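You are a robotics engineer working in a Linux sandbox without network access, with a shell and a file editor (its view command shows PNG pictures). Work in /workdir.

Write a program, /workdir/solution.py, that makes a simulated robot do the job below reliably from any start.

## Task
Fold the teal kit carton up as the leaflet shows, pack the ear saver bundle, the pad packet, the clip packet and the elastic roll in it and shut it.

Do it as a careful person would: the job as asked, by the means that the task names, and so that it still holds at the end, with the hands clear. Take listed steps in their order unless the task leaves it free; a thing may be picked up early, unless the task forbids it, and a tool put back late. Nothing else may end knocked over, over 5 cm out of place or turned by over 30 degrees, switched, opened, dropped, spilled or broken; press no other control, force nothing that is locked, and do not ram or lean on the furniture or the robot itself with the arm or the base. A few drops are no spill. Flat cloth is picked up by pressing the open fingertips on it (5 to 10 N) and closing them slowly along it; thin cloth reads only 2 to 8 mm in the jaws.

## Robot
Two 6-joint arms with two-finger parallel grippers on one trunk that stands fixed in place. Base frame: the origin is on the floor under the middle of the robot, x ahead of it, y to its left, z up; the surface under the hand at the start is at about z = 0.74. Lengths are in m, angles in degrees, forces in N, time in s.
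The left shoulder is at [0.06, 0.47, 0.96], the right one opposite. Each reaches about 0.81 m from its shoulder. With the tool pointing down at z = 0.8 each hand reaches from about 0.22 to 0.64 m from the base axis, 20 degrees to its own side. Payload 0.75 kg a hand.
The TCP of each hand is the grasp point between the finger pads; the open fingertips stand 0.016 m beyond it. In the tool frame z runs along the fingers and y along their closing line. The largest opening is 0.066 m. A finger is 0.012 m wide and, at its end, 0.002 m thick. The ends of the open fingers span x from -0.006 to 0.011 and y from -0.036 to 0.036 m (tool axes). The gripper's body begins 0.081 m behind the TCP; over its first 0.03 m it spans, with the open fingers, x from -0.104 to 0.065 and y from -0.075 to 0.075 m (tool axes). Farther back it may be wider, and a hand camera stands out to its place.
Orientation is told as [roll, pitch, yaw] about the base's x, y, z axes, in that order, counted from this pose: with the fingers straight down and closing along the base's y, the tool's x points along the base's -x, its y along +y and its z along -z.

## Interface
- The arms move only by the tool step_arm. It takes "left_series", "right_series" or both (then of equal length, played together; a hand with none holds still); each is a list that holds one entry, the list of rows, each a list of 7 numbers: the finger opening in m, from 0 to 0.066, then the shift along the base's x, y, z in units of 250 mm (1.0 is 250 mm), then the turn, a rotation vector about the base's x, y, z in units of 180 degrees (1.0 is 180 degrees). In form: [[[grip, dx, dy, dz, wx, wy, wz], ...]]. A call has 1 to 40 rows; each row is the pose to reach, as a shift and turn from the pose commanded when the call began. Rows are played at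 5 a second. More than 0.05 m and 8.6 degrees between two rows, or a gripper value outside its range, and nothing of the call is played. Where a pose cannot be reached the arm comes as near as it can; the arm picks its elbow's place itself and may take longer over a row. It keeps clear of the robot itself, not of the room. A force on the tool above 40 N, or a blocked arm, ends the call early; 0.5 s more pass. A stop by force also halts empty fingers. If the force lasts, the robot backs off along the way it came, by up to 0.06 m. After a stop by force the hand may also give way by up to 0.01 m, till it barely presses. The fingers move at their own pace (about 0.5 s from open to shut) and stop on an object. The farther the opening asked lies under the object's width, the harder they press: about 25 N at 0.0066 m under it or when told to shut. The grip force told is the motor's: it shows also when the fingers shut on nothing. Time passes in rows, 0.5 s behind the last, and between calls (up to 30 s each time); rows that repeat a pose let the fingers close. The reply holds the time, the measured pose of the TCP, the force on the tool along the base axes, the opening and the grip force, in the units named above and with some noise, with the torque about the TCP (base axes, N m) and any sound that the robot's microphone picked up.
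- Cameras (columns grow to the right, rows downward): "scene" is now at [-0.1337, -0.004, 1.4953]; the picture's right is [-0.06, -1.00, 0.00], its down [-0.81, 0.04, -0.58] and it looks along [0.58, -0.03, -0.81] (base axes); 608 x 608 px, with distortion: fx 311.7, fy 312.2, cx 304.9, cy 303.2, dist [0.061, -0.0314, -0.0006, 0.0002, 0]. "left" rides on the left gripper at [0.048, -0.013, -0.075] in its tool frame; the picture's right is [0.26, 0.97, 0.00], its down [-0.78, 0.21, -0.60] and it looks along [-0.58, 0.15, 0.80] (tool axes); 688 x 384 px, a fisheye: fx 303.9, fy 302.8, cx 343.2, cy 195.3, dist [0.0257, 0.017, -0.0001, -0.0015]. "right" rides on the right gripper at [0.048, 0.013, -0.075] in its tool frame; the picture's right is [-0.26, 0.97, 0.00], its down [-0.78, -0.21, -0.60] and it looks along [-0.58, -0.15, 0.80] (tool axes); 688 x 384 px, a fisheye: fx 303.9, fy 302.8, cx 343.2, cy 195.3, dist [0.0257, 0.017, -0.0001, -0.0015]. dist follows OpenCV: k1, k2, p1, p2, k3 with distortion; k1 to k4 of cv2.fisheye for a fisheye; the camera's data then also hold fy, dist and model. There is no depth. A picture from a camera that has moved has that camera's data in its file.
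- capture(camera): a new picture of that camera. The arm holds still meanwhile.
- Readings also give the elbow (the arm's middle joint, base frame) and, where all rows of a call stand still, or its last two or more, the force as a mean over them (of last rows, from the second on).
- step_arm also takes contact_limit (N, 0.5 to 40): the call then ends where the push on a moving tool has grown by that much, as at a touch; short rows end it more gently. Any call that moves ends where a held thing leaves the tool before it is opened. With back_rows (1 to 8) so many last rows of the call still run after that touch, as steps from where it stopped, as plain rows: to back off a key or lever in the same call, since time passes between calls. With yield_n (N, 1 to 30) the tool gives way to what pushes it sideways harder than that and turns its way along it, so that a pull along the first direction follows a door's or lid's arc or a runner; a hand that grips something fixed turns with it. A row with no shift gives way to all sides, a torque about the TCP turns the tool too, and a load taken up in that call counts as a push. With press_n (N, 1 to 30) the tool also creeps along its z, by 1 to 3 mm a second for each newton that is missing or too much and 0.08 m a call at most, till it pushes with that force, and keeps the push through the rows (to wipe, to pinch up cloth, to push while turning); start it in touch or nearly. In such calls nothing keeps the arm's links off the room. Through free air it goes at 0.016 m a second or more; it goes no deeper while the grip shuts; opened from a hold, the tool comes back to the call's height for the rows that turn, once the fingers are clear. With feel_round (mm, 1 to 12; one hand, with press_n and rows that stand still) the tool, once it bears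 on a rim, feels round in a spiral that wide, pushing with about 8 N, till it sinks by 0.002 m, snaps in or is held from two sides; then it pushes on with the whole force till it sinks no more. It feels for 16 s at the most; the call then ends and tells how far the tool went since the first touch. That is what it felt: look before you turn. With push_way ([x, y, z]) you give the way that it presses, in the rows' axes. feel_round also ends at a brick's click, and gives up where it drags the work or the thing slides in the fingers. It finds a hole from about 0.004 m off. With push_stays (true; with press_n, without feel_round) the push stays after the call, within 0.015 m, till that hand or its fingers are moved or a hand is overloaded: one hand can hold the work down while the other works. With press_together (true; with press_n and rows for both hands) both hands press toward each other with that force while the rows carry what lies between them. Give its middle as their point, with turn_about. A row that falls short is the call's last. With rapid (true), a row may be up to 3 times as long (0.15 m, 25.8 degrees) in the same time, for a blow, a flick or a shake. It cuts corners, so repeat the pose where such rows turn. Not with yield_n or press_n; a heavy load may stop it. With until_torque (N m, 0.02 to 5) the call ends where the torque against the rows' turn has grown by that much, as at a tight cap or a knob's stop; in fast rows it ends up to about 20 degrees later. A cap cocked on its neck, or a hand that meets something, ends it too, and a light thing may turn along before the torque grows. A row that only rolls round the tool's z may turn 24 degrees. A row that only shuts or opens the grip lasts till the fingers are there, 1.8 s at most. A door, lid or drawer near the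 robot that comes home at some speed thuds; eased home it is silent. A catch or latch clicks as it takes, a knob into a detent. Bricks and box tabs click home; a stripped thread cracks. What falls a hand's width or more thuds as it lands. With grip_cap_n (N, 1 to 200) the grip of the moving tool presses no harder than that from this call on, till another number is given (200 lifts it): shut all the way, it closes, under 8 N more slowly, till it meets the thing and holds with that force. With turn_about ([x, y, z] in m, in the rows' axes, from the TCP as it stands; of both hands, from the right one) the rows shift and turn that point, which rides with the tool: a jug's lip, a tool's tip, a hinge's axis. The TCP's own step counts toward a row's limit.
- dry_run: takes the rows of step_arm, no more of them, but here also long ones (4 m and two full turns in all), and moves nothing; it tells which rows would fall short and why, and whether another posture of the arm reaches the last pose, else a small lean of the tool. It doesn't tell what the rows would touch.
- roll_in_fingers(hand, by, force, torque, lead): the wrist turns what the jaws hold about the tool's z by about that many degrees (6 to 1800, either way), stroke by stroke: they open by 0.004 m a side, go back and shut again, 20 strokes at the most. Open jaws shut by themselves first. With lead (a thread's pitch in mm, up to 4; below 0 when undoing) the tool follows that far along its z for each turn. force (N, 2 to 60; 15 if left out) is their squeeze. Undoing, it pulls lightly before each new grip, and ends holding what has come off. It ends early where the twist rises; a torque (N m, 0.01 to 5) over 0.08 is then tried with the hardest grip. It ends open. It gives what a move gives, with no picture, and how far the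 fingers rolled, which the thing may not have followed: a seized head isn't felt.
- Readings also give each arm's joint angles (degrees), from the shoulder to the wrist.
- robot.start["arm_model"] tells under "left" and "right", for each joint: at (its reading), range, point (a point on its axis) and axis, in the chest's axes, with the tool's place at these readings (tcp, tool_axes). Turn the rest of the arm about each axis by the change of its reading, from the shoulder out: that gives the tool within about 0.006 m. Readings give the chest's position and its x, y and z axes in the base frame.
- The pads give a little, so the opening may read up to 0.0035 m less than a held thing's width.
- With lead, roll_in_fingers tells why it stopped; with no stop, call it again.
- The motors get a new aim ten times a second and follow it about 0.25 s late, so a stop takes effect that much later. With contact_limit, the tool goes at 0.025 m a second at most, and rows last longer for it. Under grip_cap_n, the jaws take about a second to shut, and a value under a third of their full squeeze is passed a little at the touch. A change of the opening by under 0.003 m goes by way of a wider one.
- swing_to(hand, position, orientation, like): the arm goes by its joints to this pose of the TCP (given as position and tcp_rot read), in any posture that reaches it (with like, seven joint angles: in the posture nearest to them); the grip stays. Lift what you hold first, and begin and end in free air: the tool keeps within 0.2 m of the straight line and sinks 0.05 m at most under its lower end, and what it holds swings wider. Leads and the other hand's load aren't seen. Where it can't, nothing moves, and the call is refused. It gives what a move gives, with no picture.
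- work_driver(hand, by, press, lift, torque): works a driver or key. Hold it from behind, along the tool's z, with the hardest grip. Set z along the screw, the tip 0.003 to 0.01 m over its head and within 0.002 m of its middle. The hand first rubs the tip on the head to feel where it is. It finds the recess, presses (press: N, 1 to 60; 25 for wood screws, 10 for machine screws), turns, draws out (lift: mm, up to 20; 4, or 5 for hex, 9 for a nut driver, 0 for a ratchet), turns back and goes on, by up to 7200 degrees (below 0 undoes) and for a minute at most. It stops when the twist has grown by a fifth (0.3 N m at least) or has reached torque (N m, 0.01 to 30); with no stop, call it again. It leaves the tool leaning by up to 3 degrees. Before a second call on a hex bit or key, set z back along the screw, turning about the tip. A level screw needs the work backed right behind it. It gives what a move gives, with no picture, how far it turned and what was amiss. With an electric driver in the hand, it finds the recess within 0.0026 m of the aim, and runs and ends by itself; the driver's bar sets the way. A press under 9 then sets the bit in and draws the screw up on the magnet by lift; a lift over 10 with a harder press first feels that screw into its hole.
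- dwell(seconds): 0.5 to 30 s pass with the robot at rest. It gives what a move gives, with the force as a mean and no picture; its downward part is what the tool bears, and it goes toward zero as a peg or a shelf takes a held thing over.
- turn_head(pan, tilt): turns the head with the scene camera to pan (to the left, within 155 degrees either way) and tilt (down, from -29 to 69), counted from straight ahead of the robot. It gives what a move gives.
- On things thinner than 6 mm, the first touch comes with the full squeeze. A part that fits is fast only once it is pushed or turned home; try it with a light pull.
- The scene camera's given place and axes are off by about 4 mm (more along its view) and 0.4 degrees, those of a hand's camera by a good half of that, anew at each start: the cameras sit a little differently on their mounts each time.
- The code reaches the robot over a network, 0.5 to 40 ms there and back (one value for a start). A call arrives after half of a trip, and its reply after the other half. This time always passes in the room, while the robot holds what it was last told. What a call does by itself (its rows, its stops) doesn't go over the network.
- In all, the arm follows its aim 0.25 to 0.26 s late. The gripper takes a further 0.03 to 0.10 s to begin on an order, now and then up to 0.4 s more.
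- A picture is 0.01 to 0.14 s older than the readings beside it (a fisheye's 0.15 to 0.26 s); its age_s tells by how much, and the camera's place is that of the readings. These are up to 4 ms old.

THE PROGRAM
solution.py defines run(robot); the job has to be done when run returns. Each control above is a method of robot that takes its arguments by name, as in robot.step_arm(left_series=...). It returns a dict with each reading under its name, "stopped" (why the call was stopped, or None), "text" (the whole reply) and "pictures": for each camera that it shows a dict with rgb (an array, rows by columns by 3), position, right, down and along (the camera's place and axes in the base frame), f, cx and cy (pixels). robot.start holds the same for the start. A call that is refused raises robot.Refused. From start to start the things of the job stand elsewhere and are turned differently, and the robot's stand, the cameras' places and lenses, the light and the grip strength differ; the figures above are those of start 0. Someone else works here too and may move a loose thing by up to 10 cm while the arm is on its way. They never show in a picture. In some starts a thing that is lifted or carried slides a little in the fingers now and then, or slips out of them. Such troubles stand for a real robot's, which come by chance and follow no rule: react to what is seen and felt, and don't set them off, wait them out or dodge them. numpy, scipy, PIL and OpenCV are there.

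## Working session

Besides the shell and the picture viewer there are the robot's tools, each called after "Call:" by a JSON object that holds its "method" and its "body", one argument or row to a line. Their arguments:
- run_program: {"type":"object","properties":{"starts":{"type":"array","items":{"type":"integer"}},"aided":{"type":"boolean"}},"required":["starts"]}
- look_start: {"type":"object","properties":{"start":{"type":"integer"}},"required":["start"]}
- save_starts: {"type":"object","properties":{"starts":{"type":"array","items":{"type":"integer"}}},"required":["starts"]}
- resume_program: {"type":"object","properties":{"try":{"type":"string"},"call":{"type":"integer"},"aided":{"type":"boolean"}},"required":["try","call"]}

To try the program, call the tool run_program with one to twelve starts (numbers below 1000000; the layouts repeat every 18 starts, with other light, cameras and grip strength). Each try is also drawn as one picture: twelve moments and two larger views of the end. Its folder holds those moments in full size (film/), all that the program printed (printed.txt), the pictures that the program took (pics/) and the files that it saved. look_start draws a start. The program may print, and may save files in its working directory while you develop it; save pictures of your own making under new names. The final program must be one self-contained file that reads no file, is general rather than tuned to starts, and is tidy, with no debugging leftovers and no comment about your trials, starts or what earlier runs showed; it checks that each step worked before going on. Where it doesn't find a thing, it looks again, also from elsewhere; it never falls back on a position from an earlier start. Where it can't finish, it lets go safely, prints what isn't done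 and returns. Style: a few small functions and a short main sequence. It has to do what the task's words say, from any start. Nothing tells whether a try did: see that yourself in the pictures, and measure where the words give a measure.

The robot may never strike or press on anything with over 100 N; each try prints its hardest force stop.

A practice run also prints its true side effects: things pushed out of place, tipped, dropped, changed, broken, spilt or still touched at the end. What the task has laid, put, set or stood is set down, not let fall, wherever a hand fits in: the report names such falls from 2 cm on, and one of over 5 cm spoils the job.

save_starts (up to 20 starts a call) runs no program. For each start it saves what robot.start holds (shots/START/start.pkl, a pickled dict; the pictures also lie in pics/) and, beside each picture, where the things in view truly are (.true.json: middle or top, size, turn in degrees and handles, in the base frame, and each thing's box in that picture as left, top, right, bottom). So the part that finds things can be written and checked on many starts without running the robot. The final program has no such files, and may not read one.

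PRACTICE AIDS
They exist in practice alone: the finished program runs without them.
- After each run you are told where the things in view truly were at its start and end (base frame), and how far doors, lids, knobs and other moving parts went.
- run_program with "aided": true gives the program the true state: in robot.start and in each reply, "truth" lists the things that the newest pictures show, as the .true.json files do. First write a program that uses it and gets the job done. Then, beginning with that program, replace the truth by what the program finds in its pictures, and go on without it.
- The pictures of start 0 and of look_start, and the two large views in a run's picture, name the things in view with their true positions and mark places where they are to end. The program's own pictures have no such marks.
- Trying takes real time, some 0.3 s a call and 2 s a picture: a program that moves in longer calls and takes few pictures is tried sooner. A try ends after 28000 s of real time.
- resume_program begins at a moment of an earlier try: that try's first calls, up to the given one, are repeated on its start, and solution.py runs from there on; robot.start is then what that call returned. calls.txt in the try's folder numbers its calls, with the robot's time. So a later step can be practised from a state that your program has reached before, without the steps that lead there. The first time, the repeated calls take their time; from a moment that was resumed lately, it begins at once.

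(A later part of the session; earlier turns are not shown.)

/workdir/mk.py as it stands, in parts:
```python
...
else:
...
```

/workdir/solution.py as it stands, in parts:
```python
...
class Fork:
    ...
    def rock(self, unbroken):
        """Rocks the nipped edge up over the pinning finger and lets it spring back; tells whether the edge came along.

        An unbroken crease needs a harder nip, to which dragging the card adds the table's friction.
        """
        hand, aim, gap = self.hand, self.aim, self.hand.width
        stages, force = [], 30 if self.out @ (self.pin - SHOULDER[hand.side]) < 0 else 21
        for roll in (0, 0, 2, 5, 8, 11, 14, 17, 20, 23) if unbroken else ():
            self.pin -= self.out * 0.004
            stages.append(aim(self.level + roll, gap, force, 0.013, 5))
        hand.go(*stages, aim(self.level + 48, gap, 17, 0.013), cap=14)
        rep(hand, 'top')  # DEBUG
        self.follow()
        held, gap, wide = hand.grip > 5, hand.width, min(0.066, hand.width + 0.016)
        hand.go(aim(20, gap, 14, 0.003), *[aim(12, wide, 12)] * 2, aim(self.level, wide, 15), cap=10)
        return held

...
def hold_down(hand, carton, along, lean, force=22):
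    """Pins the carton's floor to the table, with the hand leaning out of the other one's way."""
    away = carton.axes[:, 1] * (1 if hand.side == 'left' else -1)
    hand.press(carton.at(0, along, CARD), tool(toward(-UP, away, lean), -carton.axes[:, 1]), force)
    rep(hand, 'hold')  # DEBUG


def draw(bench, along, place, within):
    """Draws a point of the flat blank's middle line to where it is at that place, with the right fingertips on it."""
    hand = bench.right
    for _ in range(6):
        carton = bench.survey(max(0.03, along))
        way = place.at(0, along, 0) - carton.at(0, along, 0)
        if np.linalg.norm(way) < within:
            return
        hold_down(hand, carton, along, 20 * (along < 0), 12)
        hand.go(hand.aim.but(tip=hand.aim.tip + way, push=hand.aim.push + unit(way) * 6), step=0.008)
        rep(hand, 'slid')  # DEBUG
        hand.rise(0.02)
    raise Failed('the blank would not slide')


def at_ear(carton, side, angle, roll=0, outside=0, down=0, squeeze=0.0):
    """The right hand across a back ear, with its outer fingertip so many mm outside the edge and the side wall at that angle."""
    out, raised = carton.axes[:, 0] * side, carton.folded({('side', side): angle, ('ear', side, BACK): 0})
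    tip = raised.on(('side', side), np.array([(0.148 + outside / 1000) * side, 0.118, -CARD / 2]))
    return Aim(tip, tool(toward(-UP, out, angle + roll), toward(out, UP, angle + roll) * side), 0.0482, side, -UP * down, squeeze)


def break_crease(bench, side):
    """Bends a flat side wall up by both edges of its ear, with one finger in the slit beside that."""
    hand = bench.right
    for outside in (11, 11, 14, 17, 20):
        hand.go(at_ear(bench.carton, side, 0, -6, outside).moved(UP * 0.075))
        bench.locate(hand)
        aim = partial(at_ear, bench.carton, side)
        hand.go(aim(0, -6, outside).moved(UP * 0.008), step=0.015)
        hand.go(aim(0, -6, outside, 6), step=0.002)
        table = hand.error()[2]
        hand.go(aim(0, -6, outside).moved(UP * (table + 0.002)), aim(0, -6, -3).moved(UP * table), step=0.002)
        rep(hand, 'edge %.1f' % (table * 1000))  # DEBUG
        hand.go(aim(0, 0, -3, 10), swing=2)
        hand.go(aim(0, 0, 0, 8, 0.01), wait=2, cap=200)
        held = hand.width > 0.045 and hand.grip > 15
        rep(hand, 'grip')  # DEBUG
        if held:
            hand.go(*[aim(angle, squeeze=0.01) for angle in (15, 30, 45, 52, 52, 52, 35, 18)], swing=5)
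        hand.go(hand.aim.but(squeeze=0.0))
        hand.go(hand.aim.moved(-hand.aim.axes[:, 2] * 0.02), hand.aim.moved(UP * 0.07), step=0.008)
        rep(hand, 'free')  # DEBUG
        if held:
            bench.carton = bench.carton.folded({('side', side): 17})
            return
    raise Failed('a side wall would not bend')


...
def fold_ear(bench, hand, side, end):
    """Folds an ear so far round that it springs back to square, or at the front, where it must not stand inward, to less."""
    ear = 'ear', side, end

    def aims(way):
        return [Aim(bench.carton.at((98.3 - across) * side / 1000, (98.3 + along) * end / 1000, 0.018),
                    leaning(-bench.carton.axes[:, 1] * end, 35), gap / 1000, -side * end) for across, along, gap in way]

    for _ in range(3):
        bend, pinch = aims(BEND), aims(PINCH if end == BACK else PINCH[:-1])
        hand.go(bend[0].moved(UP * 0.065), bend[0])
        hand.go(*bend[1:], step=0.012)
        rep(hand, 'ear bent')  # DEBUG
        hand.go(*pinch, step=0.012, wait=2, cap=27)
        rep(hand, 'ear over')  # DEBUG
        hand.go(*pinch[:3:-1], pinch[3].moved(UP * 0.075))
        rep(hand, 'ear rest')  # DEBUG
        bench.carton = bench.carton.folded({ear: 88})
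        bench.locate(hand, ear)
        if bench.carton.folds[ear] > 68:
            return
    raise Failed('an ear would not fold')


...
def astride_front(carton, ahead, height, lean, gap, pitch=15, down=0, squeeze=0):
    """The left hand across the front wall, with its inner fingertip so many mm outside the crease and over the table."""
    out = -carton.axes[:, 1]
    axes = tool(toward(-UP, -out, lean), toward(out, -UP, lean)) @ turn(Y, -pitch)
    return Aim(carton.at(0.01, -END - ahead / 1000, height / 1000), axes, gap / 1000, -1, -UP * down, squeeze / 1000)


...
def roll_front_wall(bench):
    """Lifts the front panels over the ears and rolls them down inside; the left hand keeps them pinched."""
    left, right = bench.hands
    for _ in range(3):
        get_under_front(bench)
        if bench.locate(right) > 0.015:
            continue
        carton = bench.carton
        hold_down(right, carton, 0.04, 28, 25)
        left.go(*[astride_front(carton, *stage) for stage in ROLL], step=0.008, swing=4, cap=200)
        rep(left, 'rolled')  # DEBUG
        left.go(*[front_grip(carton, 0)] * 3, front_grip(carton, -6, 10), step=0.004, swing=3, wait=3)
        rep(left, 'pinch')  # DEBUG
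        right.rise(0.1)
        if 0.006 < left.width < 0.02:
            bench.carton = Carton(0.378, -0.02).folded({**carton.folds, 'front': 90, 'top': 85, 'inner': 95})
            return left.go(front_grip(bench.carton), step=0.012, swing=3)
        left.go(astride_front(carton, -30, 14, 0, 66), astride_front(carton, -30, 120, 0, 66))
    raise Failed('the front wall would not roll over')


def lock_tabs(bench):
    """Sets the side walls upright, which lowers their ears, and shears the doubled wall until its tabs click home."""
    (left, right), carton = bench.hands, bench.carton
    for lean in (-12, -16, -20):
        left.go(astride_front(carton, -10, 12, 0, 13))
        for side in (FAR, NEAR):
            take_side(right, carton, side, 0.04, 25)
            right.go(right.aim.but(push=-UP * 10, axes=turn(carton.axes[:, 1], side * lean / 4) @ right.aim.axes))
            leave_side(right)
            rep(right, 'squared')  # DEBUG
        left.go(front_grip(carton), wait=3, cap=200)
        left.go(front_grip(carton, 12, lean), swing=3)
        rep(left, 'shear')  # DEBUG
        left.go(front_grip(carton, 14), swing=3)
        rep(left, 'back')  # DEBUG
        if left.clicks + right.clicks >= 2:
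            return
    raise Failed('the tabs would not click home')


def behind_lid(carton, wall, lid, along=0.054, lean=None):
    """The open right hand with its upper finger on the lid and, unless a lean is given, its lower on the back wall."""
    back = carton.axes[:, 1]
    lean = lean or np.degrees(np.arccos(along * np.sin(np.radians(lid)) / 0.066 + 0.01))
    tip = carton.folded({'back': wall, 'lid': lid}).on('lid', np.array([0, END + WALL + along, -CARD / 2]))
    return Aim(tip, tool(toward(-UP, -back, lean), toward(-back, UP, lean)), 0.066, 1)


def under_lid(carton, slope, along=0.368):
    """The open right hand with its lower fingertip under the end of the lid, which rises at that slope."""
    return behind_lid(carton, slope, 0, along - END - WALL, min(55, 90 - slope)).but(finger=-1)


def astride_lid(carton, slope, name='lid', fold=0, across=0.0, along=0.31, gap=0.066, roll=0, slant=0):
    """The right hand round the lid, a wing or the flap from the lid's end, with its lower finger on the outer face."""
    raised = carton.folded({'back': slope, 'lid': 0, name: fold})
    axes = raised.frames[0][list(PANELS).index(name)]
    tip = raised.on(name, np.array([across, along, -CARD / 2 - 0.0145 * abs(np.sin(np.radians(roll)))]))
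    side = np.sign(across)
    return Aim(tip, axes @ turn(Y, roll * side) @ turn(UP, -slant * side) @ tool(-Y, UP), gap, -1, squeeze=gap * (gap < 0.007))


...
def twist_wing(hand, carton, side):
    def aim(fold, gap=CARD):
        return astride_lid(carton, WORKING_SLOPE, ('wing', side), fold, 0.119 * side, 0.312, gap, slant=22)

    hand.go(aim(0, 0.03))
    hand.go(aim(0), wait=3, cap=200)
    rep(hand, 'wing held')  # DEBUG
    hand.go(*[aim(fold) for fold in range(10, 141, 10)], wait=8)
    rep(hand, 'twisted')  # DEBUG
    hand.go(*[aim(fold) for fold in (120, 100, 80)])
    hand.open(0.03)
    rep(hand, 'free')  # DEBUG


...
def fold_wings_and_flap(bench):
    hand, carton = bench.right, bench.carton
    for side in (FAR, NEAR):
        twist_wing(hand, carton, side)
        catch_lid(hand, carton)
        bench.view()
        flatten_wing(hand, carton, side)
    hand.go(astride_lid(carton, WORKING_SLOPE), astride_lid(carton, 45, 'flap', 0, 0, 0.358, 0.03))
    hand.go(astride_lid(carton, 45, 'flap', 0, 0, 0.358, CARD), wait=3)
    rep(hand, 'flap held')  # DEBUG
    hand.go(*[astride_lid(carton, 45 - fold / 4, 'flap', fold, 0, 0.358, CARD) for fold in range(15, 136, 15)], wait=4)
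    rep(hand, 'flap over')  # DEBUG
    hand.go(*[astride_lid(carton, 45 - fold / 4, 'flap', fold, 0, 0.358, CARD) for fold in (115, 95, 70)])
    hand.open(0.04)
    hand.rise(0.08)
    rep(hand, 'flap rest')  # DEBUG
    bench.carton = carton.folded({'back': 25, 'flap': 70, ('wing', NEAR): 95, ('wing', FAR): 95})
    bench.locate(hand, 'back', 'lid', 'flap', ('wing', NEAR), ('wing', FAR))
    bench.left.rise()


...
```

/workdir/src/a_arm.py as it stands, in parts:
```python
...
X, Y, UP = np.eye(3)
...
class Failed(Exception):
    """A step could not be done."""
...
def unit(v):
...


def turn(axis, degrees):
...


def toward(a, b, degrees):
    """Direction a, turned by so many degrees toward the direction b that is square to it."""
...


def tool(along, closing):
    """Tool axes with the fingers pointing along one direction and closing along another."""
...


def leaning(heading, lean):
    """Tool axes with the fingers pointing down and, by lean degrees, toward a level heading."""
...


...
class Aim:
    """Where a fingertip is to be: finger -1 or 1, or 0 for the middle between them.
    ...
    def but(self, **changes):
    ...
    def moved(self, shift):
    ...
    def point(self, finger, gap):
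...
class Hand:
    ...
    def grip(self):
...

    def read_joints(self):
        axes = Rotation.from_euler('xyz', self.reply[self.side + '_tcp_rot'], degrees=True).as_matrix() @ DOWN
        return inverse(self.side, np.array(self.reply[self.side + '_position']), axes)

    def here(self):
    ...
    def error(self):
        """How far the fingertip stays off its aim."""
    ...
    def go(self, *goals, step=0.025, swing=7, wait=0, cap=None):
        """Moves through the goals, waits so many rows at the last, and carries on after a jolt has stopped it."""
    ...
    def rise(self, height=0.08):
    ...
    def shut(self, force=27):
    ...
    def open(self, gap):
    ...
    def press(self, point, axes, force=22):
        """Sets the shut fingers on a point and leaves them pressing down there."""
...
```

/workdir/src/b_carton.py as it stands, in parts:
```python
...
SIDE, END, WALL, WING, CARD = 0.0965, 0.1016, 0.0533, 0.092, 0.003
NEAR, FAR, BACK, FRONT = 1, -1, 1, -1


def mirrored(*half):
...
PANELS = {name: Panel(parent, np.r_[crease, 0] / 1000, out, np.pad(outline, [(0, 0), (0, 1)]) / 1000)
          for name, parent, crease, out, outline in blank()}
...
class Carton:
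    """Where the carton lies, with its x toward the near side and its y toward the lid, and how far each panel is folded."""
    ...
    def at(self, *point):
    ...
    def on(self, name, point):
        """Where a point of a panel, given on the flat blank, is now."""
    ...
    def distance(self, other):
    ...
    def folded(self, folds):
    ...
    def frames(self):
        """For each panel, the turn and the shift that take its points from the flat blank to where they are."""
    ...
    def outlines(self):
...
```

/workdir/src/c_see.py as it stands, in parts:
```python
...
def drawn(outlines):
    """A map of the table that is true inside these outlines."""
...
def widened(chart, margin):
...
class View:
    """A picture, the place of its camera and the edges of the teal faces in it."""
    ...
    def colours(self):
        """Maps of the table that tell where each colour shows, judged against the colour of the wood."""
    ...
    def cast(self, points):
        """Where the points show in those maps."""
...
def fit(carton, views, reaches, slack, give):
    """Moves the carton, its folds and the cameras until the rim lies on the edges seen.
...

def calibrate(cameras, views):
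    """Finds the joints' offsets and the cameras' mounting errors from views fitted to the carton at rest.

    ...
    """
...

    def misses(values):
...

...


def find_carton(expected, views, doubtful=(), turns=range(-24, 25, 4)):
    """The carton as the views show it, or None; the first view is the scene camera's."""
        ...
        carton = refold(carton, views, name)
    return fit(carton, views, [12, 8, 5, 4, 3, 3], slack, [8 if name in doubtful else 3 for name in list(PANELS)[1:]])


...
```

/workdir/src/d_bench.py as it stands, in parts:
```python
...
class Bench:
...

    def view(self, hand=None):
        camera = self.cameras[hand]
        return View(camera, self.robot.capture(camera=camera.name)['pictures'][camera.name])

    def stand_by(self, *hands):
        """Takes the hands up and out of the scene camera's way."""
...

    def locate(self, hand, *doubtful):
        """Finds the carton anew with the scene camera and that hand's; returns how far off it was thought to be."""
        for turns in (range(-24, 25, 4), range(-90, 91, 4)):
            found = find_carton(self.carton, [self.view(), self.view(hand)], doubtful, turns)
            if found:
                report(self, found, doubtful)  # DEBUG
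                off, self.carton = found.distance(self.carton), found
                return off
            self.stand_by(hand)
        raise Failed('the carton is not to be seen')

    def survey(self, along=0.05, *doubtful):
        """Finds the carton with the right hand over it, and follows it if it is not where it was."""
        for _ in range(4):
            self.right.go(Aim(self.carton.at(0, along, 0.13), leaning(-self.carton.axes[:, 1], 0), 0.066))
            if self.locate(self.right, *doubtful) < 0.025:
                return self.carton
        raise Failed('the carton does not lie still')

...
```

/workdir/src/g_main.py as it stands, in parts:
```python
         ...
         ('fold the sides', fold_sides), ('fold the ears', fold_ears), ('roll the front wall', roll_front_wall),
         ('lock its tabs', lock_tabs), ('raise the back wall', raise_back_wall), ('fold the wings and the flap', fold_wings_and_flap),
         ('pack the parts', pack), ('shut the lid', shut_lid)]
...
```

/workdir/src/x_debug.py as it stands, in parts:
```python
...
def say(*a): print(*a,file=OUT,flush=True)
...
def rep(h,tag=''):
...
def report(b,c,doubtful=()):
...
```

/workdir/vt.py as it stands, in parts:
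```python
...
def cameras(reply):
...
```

```bash
cd /workdir; python3 - <<'EOF'
import re
p='src/c_see.py'; s=open(p).read()
s=s.replace('''def calibrate(cameras, views):''','''def mismatch(carton, view):
    """The share of the carton's shape by which teal runs over it or bare table shows in it."""
    shape, teal = drawn(view.cast(outline) for outline in carton.outlines()), view.colours['teal']
    over = ndimage.binary_propagation(shape & teal, mask=teal) & ~widened(shape, 0.012)
    return (over | view.colours['wood'] & ~widened(~shape, 0.012)).sum() / shape.sum()


def calibrate(cameras, views):''')
s=s.replace('''    return fit(carton, views, [12, 8, 5, 4, 3, 3], slack, [8 if name in doubtful else 3 for name in list(PANELS)[1:]])
''','''    carton = fit(carton, views, [12, 8, 5, 4, 3, 3], slack, [8 if name in doubtful else 3 for name in list(PANELS)[1:]])
    if mismatch(carton, views[0]) > 0.015: say('mismatch %.3f' % mismatch(carton, views[0]))  # DEBUG
    return carton if mismatch(carton, views[0]) < 0.05 else None
''')
open(p,'w').write(s)

p='src/d_bench.py'; s=open(p).read()
a=s.index('    def locate('); b=s.index('    def survey(')
s=s[:a]+'''    def locate(self, hand, *doubtful):
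        """Finds the carton anew with the scene camera and that hand's; returns how far off it was thought to be."""
        guesses = [self.carton] + [self.carton.folded(folds) for folds in (AJAR, OPEN) if 'lid' in doubtful]
        for turns in (range(-24, 25, 4), range(-90, 91, 4)):
            pictures = {camera: self.capture(camera) for camera in (self.cameras[None], self.cameras[hand])}
            for guess in guesses:
                found = find_carton(guess, [View(*item) for item in pictures.items()], doubtful, turns)
                if found:
                    report(self, found, doubtful)  # DEBUG
                    off, self.carton = found.distance(self.carton), found
                    return off
            hand.rise(0.06)
            self.stand_by(hand)
            doubtful = list(PANELS)[1:]
        raise Failed('the carton is not to be seen')

'''+s[b:]
s=s.replace('''    def view(self, hand=None):
        camera = self.cameras[hand]
        return View(camera, self.robot.capture(camera=camera.name)['pictures'][camera.name])
''','''    def capture(self, camera):
        return self.robot.capture(camera=camera.name)['pictures'][camera.name]

    def view(self, hand=None):
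        return View(self.cameras[hand], self.capture(self.cameras[hand]))
''')
open(p,'w').write(s)

p='src/b_carton.py'; s=open(p).read()
s=s.replace('''NEAR, FAR, BACK, FRONT = 1, -1, 1, -1
''','''NEAR, FAR, BACK, FRONT = 1, -1, 1, -1
OPEN, AJAR, SHUT = [{'back': back, 'lid': lid, 'flap': flap} for back, lid, flap in [(25, 8, 70), (52, 44, 70), (90, 90, 90)]]
''')
open(p,'w').write(s)
EOF
cat > src/e_fold.py <<'EOF'


# ---------------------------------------------------------------- holding and shifting the carton

def hold_down(hand, carton, along, lean, force=22):
    """Pins the carton's floor to the table, with the hand leaning out of the other one's way."""
    away = carton.axes[:, 1] * (1 if hand.side == 'left' else -1)
    hand.press(carton.at(0, along, CARD), tool(toward(-UP, away, lean), -carton.axes[:, 1]), force)
    rep(hand, 'hold')  # DEBUG


def draw(bench, along, place, within):
    """Draws a point of the flat blank's middle line to where it is at that place, with the right fingertips on it."""
    hand = bench.right
    for _ in range(6):
        carton = bench.survey(max(0.03, along))
        way = place.at(0, along, 0) - carton.at(0, along, 0)
        if np.linalg.norm(way) < within:
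            return
        hold_down(hand, carton, along, 20 * (along < 0), 12)
        hand.go(hand.aim.but(tip=hand.aim.tip + way, push=hand.aim.push + unit(way) * 6), step=0.008)
        rep(hand, 'slid')  # DEBUG
        hand.rise(0.02)
    raise Failed('the blank would not slide')


def side_grip(carton, side, along, lean):
    return Aim(carton.at(SIDE * side, along, 0.009), leaning(-carton.axes[:, 1], lean), 0.04)


def take_side(hand, grip):
    hand.go(grip.moved(UP * 0.07), grip)
    return hand.shut() > 0.001


def leave_side(hand):
    hand.open(0.04)
    hand.rise(0.07)


def bring(bench, place, within):
    """Draws the carton by a side wall to a place, unless it lies within that distance of it."""
    hand = bench.right
    for _ in range(4):
        carton = bench.carton
        if carton.distance(place) < within:
            return carton
        bench.stand_by(bench.left)
        side = FAR if carton.origin[0] < 0.39 else NEAR
        if take_side(hand, side_grip(carton, side, 0.04, 25)):
            hand.go(side_grip(place, side, 0.04, 25).but(gap=0.0), step=0.012, swing=3)
            bench.carton = place.folded(carton.folds)
        leave_side(hand)
        rep(hand, 'brought')  # DEBUG
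        bench.survey()
    raise Failed('the carton would not stay in its place')


# ---------------------------------------------------------------- the side walls and their ears

FLAT_PLACE, FOLDING_PLACE, PACKING_PLACE = Carton(0.422, -0.15), Carton(0.386, -0.12), Carton(0.378, -0.02)


def at_ear(carton, side, angle, roll=0, outside=0, down=0, squeeze=0.0):
    """The right hand across a back ear, with its outer fingertip so many mm outside the edge and the side wall at that angle."""
    out, raised = carton.axes[:, 0] * side, carton.folded({('side', side): angle, ('ear', side, BACK): 0})
    tip = raised.on(('side', side), np.array([(0.148 + outside / 1000) * side, 0.118, -CARD / 2]))
    return Aim(tip, tool(toward(-UP, out, angle + roll), toward(out, UP, angle + roll) * side), 0.0482, side, -UP * down, squeeze)


def break_crease(bench, side):
    """Bends a flat side wall up by both edges of its ear, with one finger in the slit beside that."""
    hand = bench.right
    for outside in (11, 11, 14, 17, 20):
        hand.go(at_ear(bench.carton, side, 0, -6, outside).moved(UP * 0.075))
        bench.locate(hand)
        aim = partial(at_ear, bench.carton, side)
        hand.go(aim(0, -6, outside).moved(UP * 0.008), step=0.015)
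        hand.go(aim(0, -6, outside, 6), step=0.002)
        table = hand.error()[2]
        hand.go(aim(0, -6, outside).moved(UP * (table + 0.002)), aim(0, -6, -3).moved(UP * table), step=0.002)
        rep(hand, 'edge %.1f' % (table * 1000))  # DEBUG
        hand.go(aim(0, 0, -3, 10), swing=2)
        hand.go(aim(0, 0, 0, 8, 0.01), wait=2, cap=200)
        held = hand.width > 0.045 and hand.grip > 15
        rep(hand, 'grip')  # DEBUG
        if held:
            hand.go(*[aim(angle, squeeze=0.01) for angle in (15, 30, 45, 52, 52, 52, 35, 18)], swing=5)
            held = hand.width > 0.043
            rep(hand, 'bent')  # DEBUG
        hand.go(hand.aim.but(squeeze=0.0))
        hand.go(hand.aim.moved(-hand.aim.axes[:, 2] * 0.02), hand.aim.moved(UP * 0.07), step=0.008)
        rep(hand, 'free')  # DEBUG
        if held:
            bench.carton = bench.carton.folded({('side', side): 17})
            return
        bench.locate(hand, ('side', side))
        if bench.carton.folds['side', side] > 9:
            return
    raise Failed('a side wall would not bend')


class Fork:
    """The open hand astride a half-raised side wall: one fingertip pins the floor, the other works the wall's edge."""

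    ALONG = 0.02

    def __init__(self, hand, carton, side):
        self.hand, self.side, self.out = hand, side, carton.axes[:, 0] * side
        self.pin = carton.at((SIDE - 0.007) * side, self.ALONG, CARD)

    def aim(self, roll, gap, force, squeeze=0.0):
        axes = tool(toward(-UP, self.out, roll), toward(self.out, UP, roll) * self.side)
        return Aim(self.pin.copy(), axes, gap, -self.side, -UP * force, squeeze)

    def above(self, height=0.075):
        return self.aim(0, 0.066, 0).moved(UP * height)

    def follow(self):
        self.pin += self.out * ((self.hand.here().point(-self.side, self.hand.width) - self.pin) @ self.out)

    def nip(self):
        gap = min(0.06, self.hand.width - 0.006)
        self.hand.go(self.aim(0, gap, 15, gap), wait=4, cap=10)
        self.follow()
        rep(self.hand, 'nip')  # DEBUG
        return self.hand.width

    def rock(self):
        """Rocks the nipped edge up over the pinning finger and lets it spring back; tells whether the edge came along."""
        hand, aim = self.hand, self.aim
        hand.go(aim(48, hand.width, 17, 0.013), cap=14)
        rep(hand, 'top')  # DEBUG
        self.follow()
        held, gap, wide = hand.grip > 5, hand.width, min(0.066, hand.width + 0.016)
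        hand.go(aim(20, gap, 14, 0.003), *[aim(12, wide, 12)] * 2, aim(0, wide, 15), cap=10)
        return held

    def close_in(self):
        """Closes the jaws on the half-raised wall while rocking it past upright; tells whether they now hold it."""
        hand, aim = self.hand, self.aim
        first, *gaps = np.linspace(0.74 * WALL, 0.006, 6)
        hand.go(*[aim(0, first, 14, 0.003)] * 3, aim(25, first, 15, 0.006),
                *[aim(min(46, 32 + 7 * i), gap, 14, 0.004) for i, gap in enumerate(gaps)],
                aim(46, CARD, 12, CARD), wait=3, cap=27)
        rep(hand, 'face')  # DEBUG
        self.follow()
        hand.go(aim(0, CARD, 4, CARD))
        return hand.holds_card()

    def take(self):
        """Works the wall up until the jaws hold it upright; tells whether they do."""
        self.hand.go(self.above(0.008), step=0.015)
        self.hand.go(self.aim(0, 0.066, 13), step=0.002)
        self.pin[2] += self.hand.error()[2]
        for _ in range(4):
            gap = self.nip()
            if gap < 0.7 * WALL:
                break
            if not self.rock() and gap > 0.8 * WALL:
                return False
        return gap > 0.001 and self.close_in()

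    def carry(self, place):
        self.out = place.axes[:, 0] * self.side
        self.pin[:2] = place.at((SIDE - CARD / 2) * self.side, self.ALONG, 0)[:2]
        self.hand.go(self.aim(0, CARD, 2, CARD), step=0.012, swing=3)
        rep(self.hand, 'carried')  # DEBUG

    def let_go(self):
        gaps = np.minimum(self.hand.width + np.array([0.01, 0.02, 0.032]), 0.066)
        self.hand.go(*[self.aim(0, gap, 4) for gap in gaps], self.aim(0, gaps[-1], 0).moved(UP * 0.008))

    def crease(self):
        """Steps back from the wall and presses it nearly flat, so that it springs back to upright."""
        hand, aim = self.hand, self.aim
        self.pin -= self.out * (WALL - 0.007)
        hand.go(self.above(0.008))
        hand.go(aim(0, 0.066, 15), step=0.003)
        stages = [aim(roll, gap / 1000, 15) for roll, gap in [(0, 60), (3, 54), (10, 50), (22, 47), (34, 43)]]
        stages += [aim(44, gap, 15) for gap in np.linspace(0.039, 0.018, 6)]
        hand.go(*stages, wait=22, cap=14)
        rep(hand, 'over')  # DEBUG
        hand.go(*stages[::-1], stages[0].moved(UP * 0.003))


def stand_up(bench, side, place):
    """Folds a side wall up, draws the carton by it to a place and creases the wall there, until it is seen to stand."""
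    hand, wall = bench.right, ('side', side)
    for _ in range(8):
        hand.go(Fork(hand, bench.carton, side).above())
        if bench.locate(hand, wall) > 0.03:
            continue
        if bench.carton.folds[wall] > 77:
            return
        fork = Fork(hand, bench.carton, side)
        held = fork.take()
        if held:
            fork.carry(place)
            bench.carton = place.folded({**bench.carton.folds, wall: 85})
        fork.let_go()
        if held:
            fork.crease()
        hand.rise(0.07)
        rep(hand, 'rest')  # DEBUG
    raise Failed('a side wall would not stand')


def fold_sides(bench):
    draw(bench, -0.085, FLAT_PLACE, 0.01)
    hold_down(bench.left, bench.carton, -0.085, 35)
    draw(bench, 0.14, FLAT_PLACE, 0.012)
    for side in (FAR, NEAR):
        break_crease(bench, side)
    bench.left.rise()
    bench.stand_by(bench.left)
    stand_up(bench, NEAR, Carton(0.378, -0.16, 178))
    stand_up(bench, FAR, FOLDING_PLACE)


# The inner fingertip's way at an ear: mm inward from its crease and along the side wall, and the gap. First the outer
# finger bends the ear square; then the inner one gets behind it and pinches it against the side wall.
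BEND = [(34, 40, 62), (62, 42, 62), (80, 38, 62), (94, 27, 62), (101, 12, 62), (101, 0, 62)]
PINCH = [(92, 30, 62), (72, 54, 62), (24, 54, 62), (30, 32, 62), (38, 18, 62), (42, 5, 62), (41, -10, 56), (35, -22, 44),
         (26, -27, 31), (16, -28, 19), (5, -28, 5)]


def fold_ear(bench, hand, side, end):
    """Folds an ear so far round that it springs back to square, or at the front, where it must not stand inward, to less."""
    ear = 'ear', side, end

    def aims(way):
        return [Aim(bench.carton.at((98.3 - across) * side / 1000, (98.3 + along) * end / 1000, 0.018),
                    leaning(-bench.carton.axes[:, 1] * end, 35), gap / 1000, -side * end) for across, along, gap in way]

    for _ in range(3):
        bend, pinch = aims(BEND), aims(PINCH if end == BACK else PINCH[:-1])
        hand.go(bend[0].moved(UP * 0.065), bend[0])
        hand.go(*bend[1:], *pinch, step=0.012, wait=2, cap=27)
        rep(hand, 'ear over')  # DEBUG
        hand.go(*pinch[:3:-1], pinch[3].moved(UP * 0.075))
        rep(hand, 'ear rest')  # DEBUG
        bench.carton = bench.carton.folded({ear: 88})
        bench.locate(hand, ear)
        if bench.carton.folds[ear] > 68:
            return
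    raise Failed('an ear would not fold')


def fold_ears(bench):
    for hand, end in ((bench.right, BACK), (bench.left, FRONT)):
        carton = bring(bench, FOLDING_PLACE, 0.02 if end == BACK else 0.035)
        hand.go(Aim(carton.at(0, 0.17 * end, 0.1), leaning(-carton.axes[:, 1] * end, 25), 0.066))
        hold_down(hand.other, carton, -0.05 * end, 27)
        bench.locate(hand)
        for side in (FAR, NEAR):
            fold_ear(bench, hand, side, end)
        hand.other.rise()


# ---------------------------------------------------------------- the front wall

def astride_front(carton, ahead, height, lean, gap, pitch=15, down=0, squeeze=0):
    """The left hand across the front wall, with its inner fingertip so many mm outside the crease and over the table."""
    out = -carton.axes[:, 1]
    axes = tool(toward(-UP, -out, lean), toward(out, -UP, lean)) @ turn(Y, -pitch)
    return Aim(carton.at(0.01, -END - ahead / 1000, height / 1000), axes, gap / 1000, -1, -UP * down, squeeze / 1000)


def front_grip(carton, down=3, lean=0):
    return astride_front(carton, -8.3, 14, lean, 10 - 0.8 * min(lean, 0), down=down, squeeze=30)


def get_under_front(bench):
    """Lifts the carton by a side wall and slides the left fingers under the front panels; tells whether they are there."""
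    left, right = bench.hands
    left.go(astride_front(bench.carton, 130, 80, 42, 0, 0))
    bench.survey()
    carton = bring(bench, FOLDING_PLACE, 0.035)
    held = take_side(right, side_grip(carton, NEAR, -0.04, 0))
    if held:
        right.go(right.aim.moved(UP * 0.036), step=0.007)
        left.go(*[astride_front(carton, *stage, 42, 0, 0) for stage in [(135, 60), (135, 30), (125, 6), (96, 6)]])
        rep(left, 'under')  # DEBUG
        right.go(right.aim.moved(-UP * 0.033), step=0.007)
    leave_side(right)
    return bench.locate(right) < 0.015 and held


# The inner fingertip's way over the front wall: mm outside the crease and over the table, lean, gap, pitch and push.
# It curls the wall's narrow top past square on the way up, since a crease gives the more easily the farther it has been.
ROLL = [(94, 26, 45, 0, 0), (84, 46, 45, 0, 0), (60, 55, 45, 0, 0), (32, 70, 45, 20, 0), (12, 74, 45, 46, 0),
        *[(7, 56, 45, 44, 0)] * 4, (-7, 69, 45, 46, 0), (-23, 76, 45, 51, 5), (-38, 73, 44, 55, 10),
        (-44, 58, 27, 50, 15, 3), *[(-44, 44, 15, 45, 15, 10)] * 3, (-37, 30, 5, 36, 15, 8), (-26, 20, 0, 26, 15, 2),
        (-17, 16, 0, 18, 15)]


def roll_front_wall(bench):
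    """Lifts the front panels over the ears and rolls them down inside; the left hand keeps them pinched."""
    left, right = bench.hands
    for _ in range(4):
        if not get_under_front(bench):
            continue
        carton = bench.carton
        hold_down(right, carton, 0.04, 28, 25)
        left.go(*[astride_front(carton, *stage) for stage in ROLL], step=0.008, swing=4, cap=200)
        rep(left, 'rolled')  # DEBUG
        left.go(*[front_grip(carton, 0)] * 3, front_grip(carton, -6, 10), step=0.004, swing=3, wait=3)
        rep(left, 'pinch')  # DEBUG
        right.rise(0.1)
        if 0.006 < left.width < 0.02:
            bench.carton = PACKING_PLACE.folded({**carton.folds, 'front': 90, 'top': 80, 'inner': 100})
            return left.go(front_grip(bench.carton), step=0.012, swing=3)
        left.go(astride_front(carton, -30, 14, 0, 66), astride_front(carton, -30, 120, 0, 66))
        bench.locate(left, 'front', 'top', 'inner')
    raise Failed('the front wall would not roll over')


def lock_tabs(bench):
    """Sets the side walls upright, which lowers their ears, and shears the doubled wall until its tabs click home."""
    left, right = bench.hands
    for lean in (-12, -16, -20, -16, -20):
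        bench.locate(right)
        carton = bench.carton = bench.carton.folded({('side', NEAR): 90, ('side', FAR): 90})
        left.go(astride_front(carton, -10, 12, 0, 13))
        for side in (FAR, NEAR):
            take_side(right, side_grip(carton, side, 0.04, 25))
            right.go(right.aim.but(push=-UP * 10, axes=turn(carton.axes[:, 1], side * lean / 4) @ right.aim.axes))
            leave_side(right)
            rep(right, 'squared')  # DEBUG
        left.go(front_grip(carton), wait=3, cap=200)
        left.go(front_grip(carton, 12, lean), swing=3)
        rep(left, 'shear')  # DEBUG
        left.go(front_grip(carton, 14), swing=3)
        rep(left, 'back')  # DEBUG
        if left.clicks + right.clicks >= 2:
            return
    raise Failed('the tabs would not click home')


# ---------------------------------------------------------------- the back wall and the lid

WORKING_SLOPE = 58


def behind_lid(carton, wall, lid, along=0.054, lean=None):
    """The open right hand with its upper finger on the lid and, unless a lean is given, its lower on the back wall."""
    back = carton.axes[:, 1]
    lean = lean or np.degrees(np.arccos(along * np.sin(np.radians(lid)) / 0.066 + 0.01))
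    tip = carton.folded({'back': wall, 'lid': lid}).on('lid', np.array([0, END + WALL + along, -CARD / 2]))
    return Aim(tip, tool(toward(-UP, -back, lean), toward(-back, UP, lean)), 0.066, 1)


def under_lid(carton, slope, along=0.368):
    """The open right hand with its lower fingertip under the end of the lid, which rises at that slope."""
    return behind_lid(carton, slope, 0, along - END - WALL, min(55, 90 - slope)).but(finger=-1)


def astride_lid(carton, slope=WORKING_SLOPE, name='lid', fold=0, across=0.0, along=0.31, gap=0.066, roll=0, slant=0):
    """The right hand round the lid, a wing or the flap from the lid's end, with its lower finger on the outer face."""
    raised = carton.folded({'back': slope, 'lid': 0, name: fold})
    axes = raised.frames[0][list(PANELS).index(name)]
    tip = raised.on(name, np.array([across, along, -CARD / 2 - 0.0145 * abs(np.sin(np.radians(roll)))]))
    side = np.sign(across)
    return Aim(tip, axes @ turn(Y, roll * side) @ turn(UP, -slant * side) @ tool(-Y, UP), gap, -1, squeeze=gap * (gap < 0.007))


def catch_lid(hand, carton, slope=12):
    """Goes round the lid's end and lifts the lid on the lower finger."""
    hand.go(*[under_lid(carton, *stage) for stage in [(50, 0.44), (slope, 0.44), (slope,), (24,), (36,), (48,)]], astride_lid(carton))
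    rep(hand, 'caught')  # DEBUG


def get_under_lid(bench):
    """Tips the carton by the front wall in the left hand, so that a right finger gets under the lid's end."""
    (left, right), carton = bench.hands, bench.carton
    right.go(under_lid(carton, 25, 0.44), under_lid(carton, 6, 0.44))
    left.go(front_grip(carton), front_grip(carton, 0, 12).moved(UP * 0.012), swing=3)
    rep(left, 'tipped')  # DEBUG
    right.go(under_lid(carton, 6), step=0.012)
    left.go(front_grip(carton, 2, 3), swing=3)
    left.open(0.04)
    left.go(astride_front(carton, -36, 80, 0, 66))
    bench.locate(left)


def raise_back_wall(bench):
    """Presses the front wall home, pins the floor and pulls the back wall upright by the lid."""
    left, right = bench.hands
    for _ in range(3):
        get_under_lid(bench)
        carton = bench.carton
        left.press(carton.at(0.01, -0.098, 0.057), leaning(carton.axes[:, 1], 0), 28)
        rep(left, 'seated')  # DEBUG
        left.rise(0.03)
        hold_down(left, carton, -0.01, 18, 26)
        right.go(*[under_lid(carton, slope) for slope in (12, 24, 36, 48)], astride_lid(carton))
        rep(right, 'caught')  # DEBUG
        right.go(astride_lid(carton, gap=CARD), wait=3, cap=8)
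        rep(right, 'lid held')  # DEBUG
        if right.holds_card():
            right.go(*[astride_lid(carton, slope, along=0.318, gap=CARD) for slope in (66, 74, 82, 88)], wait=5)
            rep(right, 'upright')  # DEBUG
            bench.view()  # DEBUG
            rep(right, 'upright')  # DEBUG
            return right.go(*[astride_lid(carton, slope, gap=0.02) for slope in (78, 68, WORKING_SLOPE)])
        left.rise()
        bench.locate(left, 'back')
        left.go(*[astride_front(bench.carton, -25, height, 0, 45) for height in (80, 14)])
        left.go(front_grip(bench.carton), wait=3, cap=200)
    raise Failed('the lid would not come up')


def twist_wing(hand, carton, side):
    """Takes a wing and turns it inward; tells whether it was in the jaws."""
    def aim(fold, gap=CARD):
        return astride_lid(carton, name=('wing', side), fold=fold, across=0.119 * side, along=0.312, gap=gap, slant=22)

    hand.go(aim(0, 0.03))
    hand.go(aim(0), wait=3, cap=200)
    rep(hand, 'wing held')  # DEBUG
    held = hand.holds_card()
    if held:
        hand.go(*[aim(fold) for fold in [*range(10, 141, 10), *[140] * 10, 120, 100, 80]])
    hand.open(0.03)
    rep(hand, 'free')  # DEBUG
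    return held


# The lower finger's way under the lid while the upper one presses a wing flat: mm inside the crease, roll and gap.
FLATTEN = [(20, 0, 66), (8, 20, 66), (8, 42, 66), (10, 52, 56), (14, 42, 46), (18, 26, 39), (20, 12, 27), (20, 4, 15), (20, 0, 6)]


def flatten_wing(hand, carton, side):
    """Presses a raised wing flat on the lid, so that it springs back to lean inward; tells whether it lay there."""
    aims = [astride_lid(carton, across=(WING - inside / 1000) * side, gap=gap / 1000, roll=roll) for inside, roll, gap in FLATTEN]
    hand.go(aims[0])
    hand.go(*[aim for aim in aims[1:] for _ in range(2)], step=0.008, wait=15)
    rep(hand, 'flat')  # DEBUG
    doubled = 0.0033 < hand.width < 0.012
    hand.go(aims[0], wait=2)
    rep(hand, 'rest')  # DEBUG
    return doubled


def fold_wing(bench, side):
    hand, carton, twisted = bench.right, bench.carton, False
    for _ in range(4):
        twisted = twist_wing(hand, carton, side) or twisted
        catch_lid(hand, carton)
        if twisted and flatten_wing(hand, carton, side):
            bench.carton = carton.folded({('wing', side): 97})
            return
    raise Failed('a wing of the lid would not fold')


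def fold_flap(bench):
    """Turns the flap in so far that it will still spring against the front wall and hold the lid shut."""
    hand, carton = bench.right, bench.carton

    def aim(fold, gap=CARD):
        return astride_lid(carton, 45 - fold / 4, 'flap', fold, along=0.358, gap=gap)

    for _ in range(3):
        hand.go(astride_lid(carton), aim(0, 0.03))
        hand.go(aim(0), wait=3)
        rep(hand, 'flap held')  # DEBUG
        if hand.holds_card():
            hand.go(*[aim(fold) for fold in [*range(15, 136, 15), *[135] * 7, 115, 95, 70]])
        hand.open(0.04)
        hand.rise(0.08)
        rep(hand, 'flap rest')  # DEBUG
        bench.carton = carton.folded(OPEN)
        bench.locate(hand, 'back', 'lid', 'flap', ('wing', NEAR), ('wing', FAR))
        if bench.carton.folds['flap'] > 40:
            return bench.left.rise()
        catch_lid(hand, carton)
    raise Failed('the flap of the lid would not fold')


def fold_lid(bench):
    for side in (FAR, NEAR):
        fold_wing(bench, side)
    fold_flap(bench)
EOF
cat > src/f_shut.py <<'EOF'


# ---------------------------------------------------------------- shutting

def before_front(carton, ahead, height, down=0):
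    """The open left hand facing the front wall, with its fingertips so many mm outside that and over the table."""
    return Aim(carton.at(0, -END - ahead / 1000, height / 1000), leaning(carton.axes[:, 1], 47), 0.066, push=-UP * down)


def lid_seen(bench, expected):
    """Looks at the lid and returns how far it is turned over, which is 180 degrees when it is shut."""
    bench.carton = bench.carton.folded(expected)
    bench.locate(bench.left, 'lid', 'flap')
    return bench.carton.folds['back'] + bench.carton.folds['lid']


def swing_lid_over(bench):
    """Pushes the back wall up and the lid over from behind, while the left hand keeps the box from sliding."""
    (left, right), carton = bench.hands, bench.carton
    right.go(*[under_lid(carton, *stage).but(gap=0.0) for stage in [(45, 0.45), (10, 0.42), (10, 0.315)]])
    left.go(before_front(carton, 30, 80), before_front(carton, 7, 36))
    right.go(under_lid(carton, 30, 0.315).but(gap=0.0), *[behind_lid(carton, *stage) for stage in [
        (45, 0, 0.15, 60), (60, 0, 0.13, 66), (72, 2, 0.09, 66), (82, 3, 0.054, 66)]])
    rep(right, 'lid up')  # DEBUG
    right.go(behind_lid(carton, 91, 8, lean=66), behind_lid(carton, 92, 22, lean=66),
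             *[behind_lid(carton, 92 - lid / 60, lid) for lid in (28, 35, 43, 50, 60, 70)], step=0.006)
    rep(right, 'lid 70')  # DEBUG
    left.go(before_front(carton, 35, 55), before_front(carton, 50, 130))
    return lid_seen(bench, {'back': 90, 'lid': 67}) > 145


def tuck_flap(bench):
    """Pushes the flap in with the left fingertips and draws it down behind the front wall."""
    (left, right), carton = bench.hands, bench.carton
    lid, flap = carton.folds['lid'], carton.folds['flap']
    for lid, flap, off in [(lid, flap, 30), (lid, flap, 2), (lid, 92, 0), (lid + 2, 115, -1), (75, 116, -1), (79, 114, -1)]:
        tip = carton.folded({'lid': lid, 'flap': flap}).on('flap', np.array([0, 0.374, -off / 1000]))
        left.go(left.aim.but(tip=tip), step=0.008)
        rep(left, 'tuck')  # DEBUG
    right.go(behind_lid(carton, 90, 83).but(push=-UP * 5), step=0.004)
    rep(right, '83')  # DEBUG
    left.go(before_front(carton, 25, 75), before_front(carton, 40, 120))
    return lid_seen(bench, {'lid': 84, 'flap': 93}) > 168 and bench.carton.folds['flap'] > 82


def press_lid(bench):
    (left, right), carton = bench.hands, bench.carton
    left.go(before_front(carton, -32, 115), before_front(carton, -32, 80))
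    left.go(before_front(carton, -32, 62, 2), step=0.005, wait=25)
    rep(left, 'shut')  # DEBUG


def shut_lid(bench):
    left, right = bench.hands
    for _ in range(4):
        left.go(Aim(bench.carton.at(0, -0.12, 0.12), leaning(bench.carton.axes[:, 1], 5), 0.066))
        bench.locate(left)
        bring(bench, PACKING_PLACE, 0.05)
        tucked = swing_lid_over(bench) and tuck_flap(bench)
        if tucked:
            press_lid(bench)
        right.go(right.aim.moved(-right.aim.axes[:, 2] * 0.12))
        left.go(left.aim.moved(UP * 0.03), before_front(bench.carton, 40, 130))
        rep(left, 'free')  # DEBUG
        bench.stand_by(right)
        if lid_seen(bench, SHUT if tucked else AJAR) > 174:
            return bench.stand_by(left)
    raise Failed('the lid would not stay shut')
EOF
python3 - <<'EOF'
p='/workdir/src/a_arm.py'; s=open(p).read()
s=s.replace('''    def read_joints(self):''','''    def holds_card(self):
        return 0.001 < self.width < 0.005

    def read_joints(self):''')
open(p,'w').write(s)
p='/workdir/src/g_main.py'; s=open(p).read()
s=s.replace("fold_wings_and_flap","fold_lid")
open(p,'w').write(s)
EOF
python3 mk.py 99
```

```text
(no output)
```

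Call:
{"method": "run_program", "body": {
  "starts": [109,111],
  "aided": true
}}

```text
start 109: the program ran to its end; ended at 653 s after 814 calls; force stops 1, the hardest at 40 N; side effects: kit box flap is still touched; picture: runs/098_start109/film.png
truly, at the start (base frame, m): teal kit carton middle [0.325, -0.341, 0.741], turned 161.0 degrees; ear saver bundle middle [0.493, 0.067, 0.75], turned 19.0 degrees; teal kit carton inside top [0.324, -0.343, 0.743], turned 161.0 degrees; pad packet middle [0.462, -0.049, 0.751], turned 45.0 degrees; clip packet middle [0.293, 0.063, 0.751], turned -95.0 degrees; elastic roll middle [0.337, -0.065, 0.75], turned -125.0 degrees; teal kit carton left back ear middle [0.401, -0.501, 0.741], turned to 0.0 degrees (shut 90.0, open 0.0); teal kit carton left side middle [0.442, -0.381, 0.741], turned to 0.0 degrees (shut 90.0, open 0.0); teal kit carton back wall middle [0.284, -0.463, 0.741], turned to -0.0 degrees (shut 90.0, open 0.0); teal kit carton left lid wing middle [0.35, -0.619, 0.741], turned to 0.0 degrees (shut 90.0, open 0.0); teal kit carton left front ear middle [0.482, -0.26, 0.741], turned to -0.0 degrees (shut 90.0, open 0.0); teal kit carton lid middle [0.244, -0.579, 0.741], turned to 0.0 degrees (shut 90.0, open 0.0); leaflet middle [0.692, -0.392, 0.873], turned -82.0 degrees; teal kit carton front wall middle [0.366, -0.22, 0.741], turned to -0.0 degrees (shut 90.0, open 0.0); teal kit carton right back ear middle [0.167, -0.423, 0.741], turned to 0.0 degrees (shut 90.0, open 0.0); teal kit carton right side middle [0.208, -0.302, 0.741], turned to 0.0 degrees (shut 90.0, open 0.0)
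truly, at the end (base frame, m): teal kit carton middle [0.38, 0.023, 0.741], turned -176.0 degrees; ear saver bundle middle [0.481, 0.196, 0.75], turned -92.0 degrees; teal kit carton inside top [0.38, 0.021, 0.743], turned -176.0 degrees; pad packet middle [0.365, 0.202, 0.751], turned 89.0 degrees; clip packet middle [0.31, 0.251, 0.751], turned -90.0 degrees; elastic roll middle [0.28, 0.16, 0.75], turned -139.0 degrees; teal kit carton lid flap middle [0.403, -0.314, 0.856], turned to 6.9 degrees (shut 90.0, open 0.0); teal kit carton lid middle [0.396, -0.214, 0.793], turned to 28.9 degrees (shut 90.0, open 0.0); teal kit carton right lid wing middle [0.283, -0.224, 0.795], turned to 0.2 degrees (shut 90.0, open 0.0); teal kit carton left lid wing middle [0.509, -0.209, 0.795], turned to 0.2 degrees (shut 90.0, open 0.0); temple pad middle [0.3, 0.43, 0.749], turned -93.0 degrees; temple pad middle [0.3, 0.365, 0.749], turned -86.0 degrees; wide pad middle [0.245, 0.37, 0.749], turned -94.0 degrees; wide pad middle [0.245, 0.44, 0.749], turned -87.0 degrees; teal kit carton back wall middle [0.389, -0.105, 0.742], turned to 2.0 degrees (shut 90.0, open 0.0); chin guard middle [0.391, 0.34, 0.747], turned -88.0 degrees
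truly, parts that move: teal kit carton left back ear turns from 90 (shut) to 0 (open) degrees: 0 at the start, -18.6 to 172 on the way, 90.6 at the end; teal kit carton left side turns from 90 (shut) to 0 (open) degrees: 0 at the start, -0.3 to 144.5 on the way, 91 at the end; teal kit carton back wall turns from 90 (shut) to 0 (open) degrees: -0 at the start, -2.6 to 13.9 on the way, 2 at the end; teal kit carton left lid wing turns from 90 (shut) to 0 (open) degrees: 0 at the start, 0 to 0.2 on the way, 0.2 at the end; teal kit carton left front ear turns from 90 (shut) to 0 (open) degrees: -0 at the start, -18.4 to 154.3 on the way, 89.6 at the end; teal kit carton lid turns from 90 (shut) to 0 (open) degrees: 0 at the start, -2.7 to 70.9 on the way, 28.9 at the end; teal kit carton front wall turns from 90 (shut) to 0 (open) degrees: -0 at the start, -0 to 90.5 on the way, 89.5 at the end; teal kit carton right back ear turns from 90 (shut) to 0 (open) degrees: 0 at the start, -32.6 to 172 on the way, 91.4 at the end

start 111: the program ran to its end; ended at 131 s after 120 calls; force stops 0; side effects: kit pads is still touched; picture: runs/098_start111/film.png
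truly, at the start (base frame, m): teal kit carton middle [0.389, -0.296, 0.741], turned 169.0 degrees; ear saver bundle middle [0.234, 0.028, 0.75], turned -80.0 degrees; teal kit carton inside top [0.389, -0.298, 0.743], turned 169.0 degrees; pad packet middle [0.474, 0.028, 0.751], turned -176.0 degrees; clip packet middle [0.318, 0.253, 0.751], turned -86.0 degrees; elastic roll middle [0.369, 0.02, 0.75], turned 156.0 degrees; teal kit carton right side middle [0.269, -0.272, 0.741], turned to 0.0 degrees (shut 90.0, open 0.0); teal kit carton back wall middle [0.364, -0.422, 0.741], turned to -0.0 degrees (shut 90.0, open 0.0); teal kit carton front wall middle [0.415, -0.17, 0.741], turned to -0.0 degrees (shut 90.0, open 0.0); teal kit carton inner wall middle [0.426, -0.112, 0.741], turned to 0.0 degrees (shut 90.0, open 0.0); teal kit carton left side middle [0.51, -0.32, 0.741], turned to 0.0 degrees (shut 90.0, open 0.0); teal kit carton right back ear middle [0.244, -0.397, 0.741], turned to 0.0 degrees (shut 90.0, open 0.0); teal kit carton right front ear middle [0.294, -0.147, 0.741], turned to -0.0 degrees (shut 90.0, open 0.0); teal kit carton wall top middle [0.421, -0.141, 0.741], turned to -0.0 degrees (shut 90.0, open 0.0); teal kit carton left back ear middle [0.485, -0.445, 0.741], turned to 0.0 degrees (shut 90.0, open 0.0); teal kit carton left front ear middle [0.535, -0.195, 0.741], turned to -0.0 degrees (shut 90.0, open 0.0)
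truly, at the end (base frame, m): teal kit carton middle [0.389, -0.296, 0.741], turned 169.0 degrees; ear saver bundle middle [0.277, 0.161, 0.75], turned 30.0 degrees; teal kit carton inside top [0.389, -0.298, 0.743], turned 169.0 degrees; pad packet middle [0.34, 0.113, 0.782], turned -57.0 degrees; clip packet middle [0.318, 0.253, 0.751], turned -86.0 degrees; elastic roll middle [0.369, 0.02, 0.75], turned 156.0 degrees; wide pad middle [0.195, 0.28, 0.749], turned -85.0 degrees; teal kit carton right back ear middle [0.244, -0.397, 0.741], turned to 0.0 degrees (shut 90.0, open 0.0); teal kit carton back wall middle [0.364, -0.422, 0.741], turned to -0.0 degrees (shut 90.0, open 0.0); teal kit carton inner wall middle [0.426, -0.112, 0.741], turned to 0.0 degrees (shut 90.0, open 0.0); teal kit carton right side middle [0.269, -0.272, 0.741], turned to 0.0 degrees (shut 90.0, open 0.0); teal kit carton right lid wing middle [0.228, -0.524, 0.741], turned to 0.0 degrees (shut 90.0, open 0.0); teal kit carton lid middle [0.34, -0.542, 0.741], turned to 0.0 degrees (shut 90.0, open 0.0); teal kit carton right front ear middle [0.294, -0.147, 0.741], turned to -0.0 degrees (shut 90.0, open 0.0); teal kit carton wall top middle [0.421, -0.141, 0.741], turned to -0.0 degrees (shut 90.0, open 0.0); chin guard middle [0.341, 0.39, 0.747], turned -88.0 degrees
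truly, parts that move: teal kit carton right side turns from 90 (shut) to 0 (open) degrees: 0 at the start, 0 to 0 on the way, 0 at the end; teal kit carton back wall turns from 90 (shut) to 0 (open) degrees: -0 at the start, -0 to -0 on the way, -0 at the end; teal kit carton front wall turns from 90 (shut) to 0 (open) degrees: -0 at the start, -0 to -0 on the way, -0 at the end; teal kit carton inner wall turns from 90 (shut) to 0 (open) degrees: 0 at the start, 0 to 0 on the way, 0 at the end; teal kit carton left side turns from 90 (shut) to 0 (open) degrees: 0 at the start, 0 to 0 on the way, 0 at the end; teal kit carton right back ear turns from 90 (shut) to 0 (open) degrees: 0 at the start, 0 to 0 on the way, 0 at the end; teal kit carton right front ear turns from 90 (shut) to 0 (open) degrees: -0 at the start, -0 to -0 on the way, -0 at the end; teal kit carton wall top turns from 90 (shut) to 0 (open) degrees: -0 at the start, -0 to -0 on the way, -0 at the end
```

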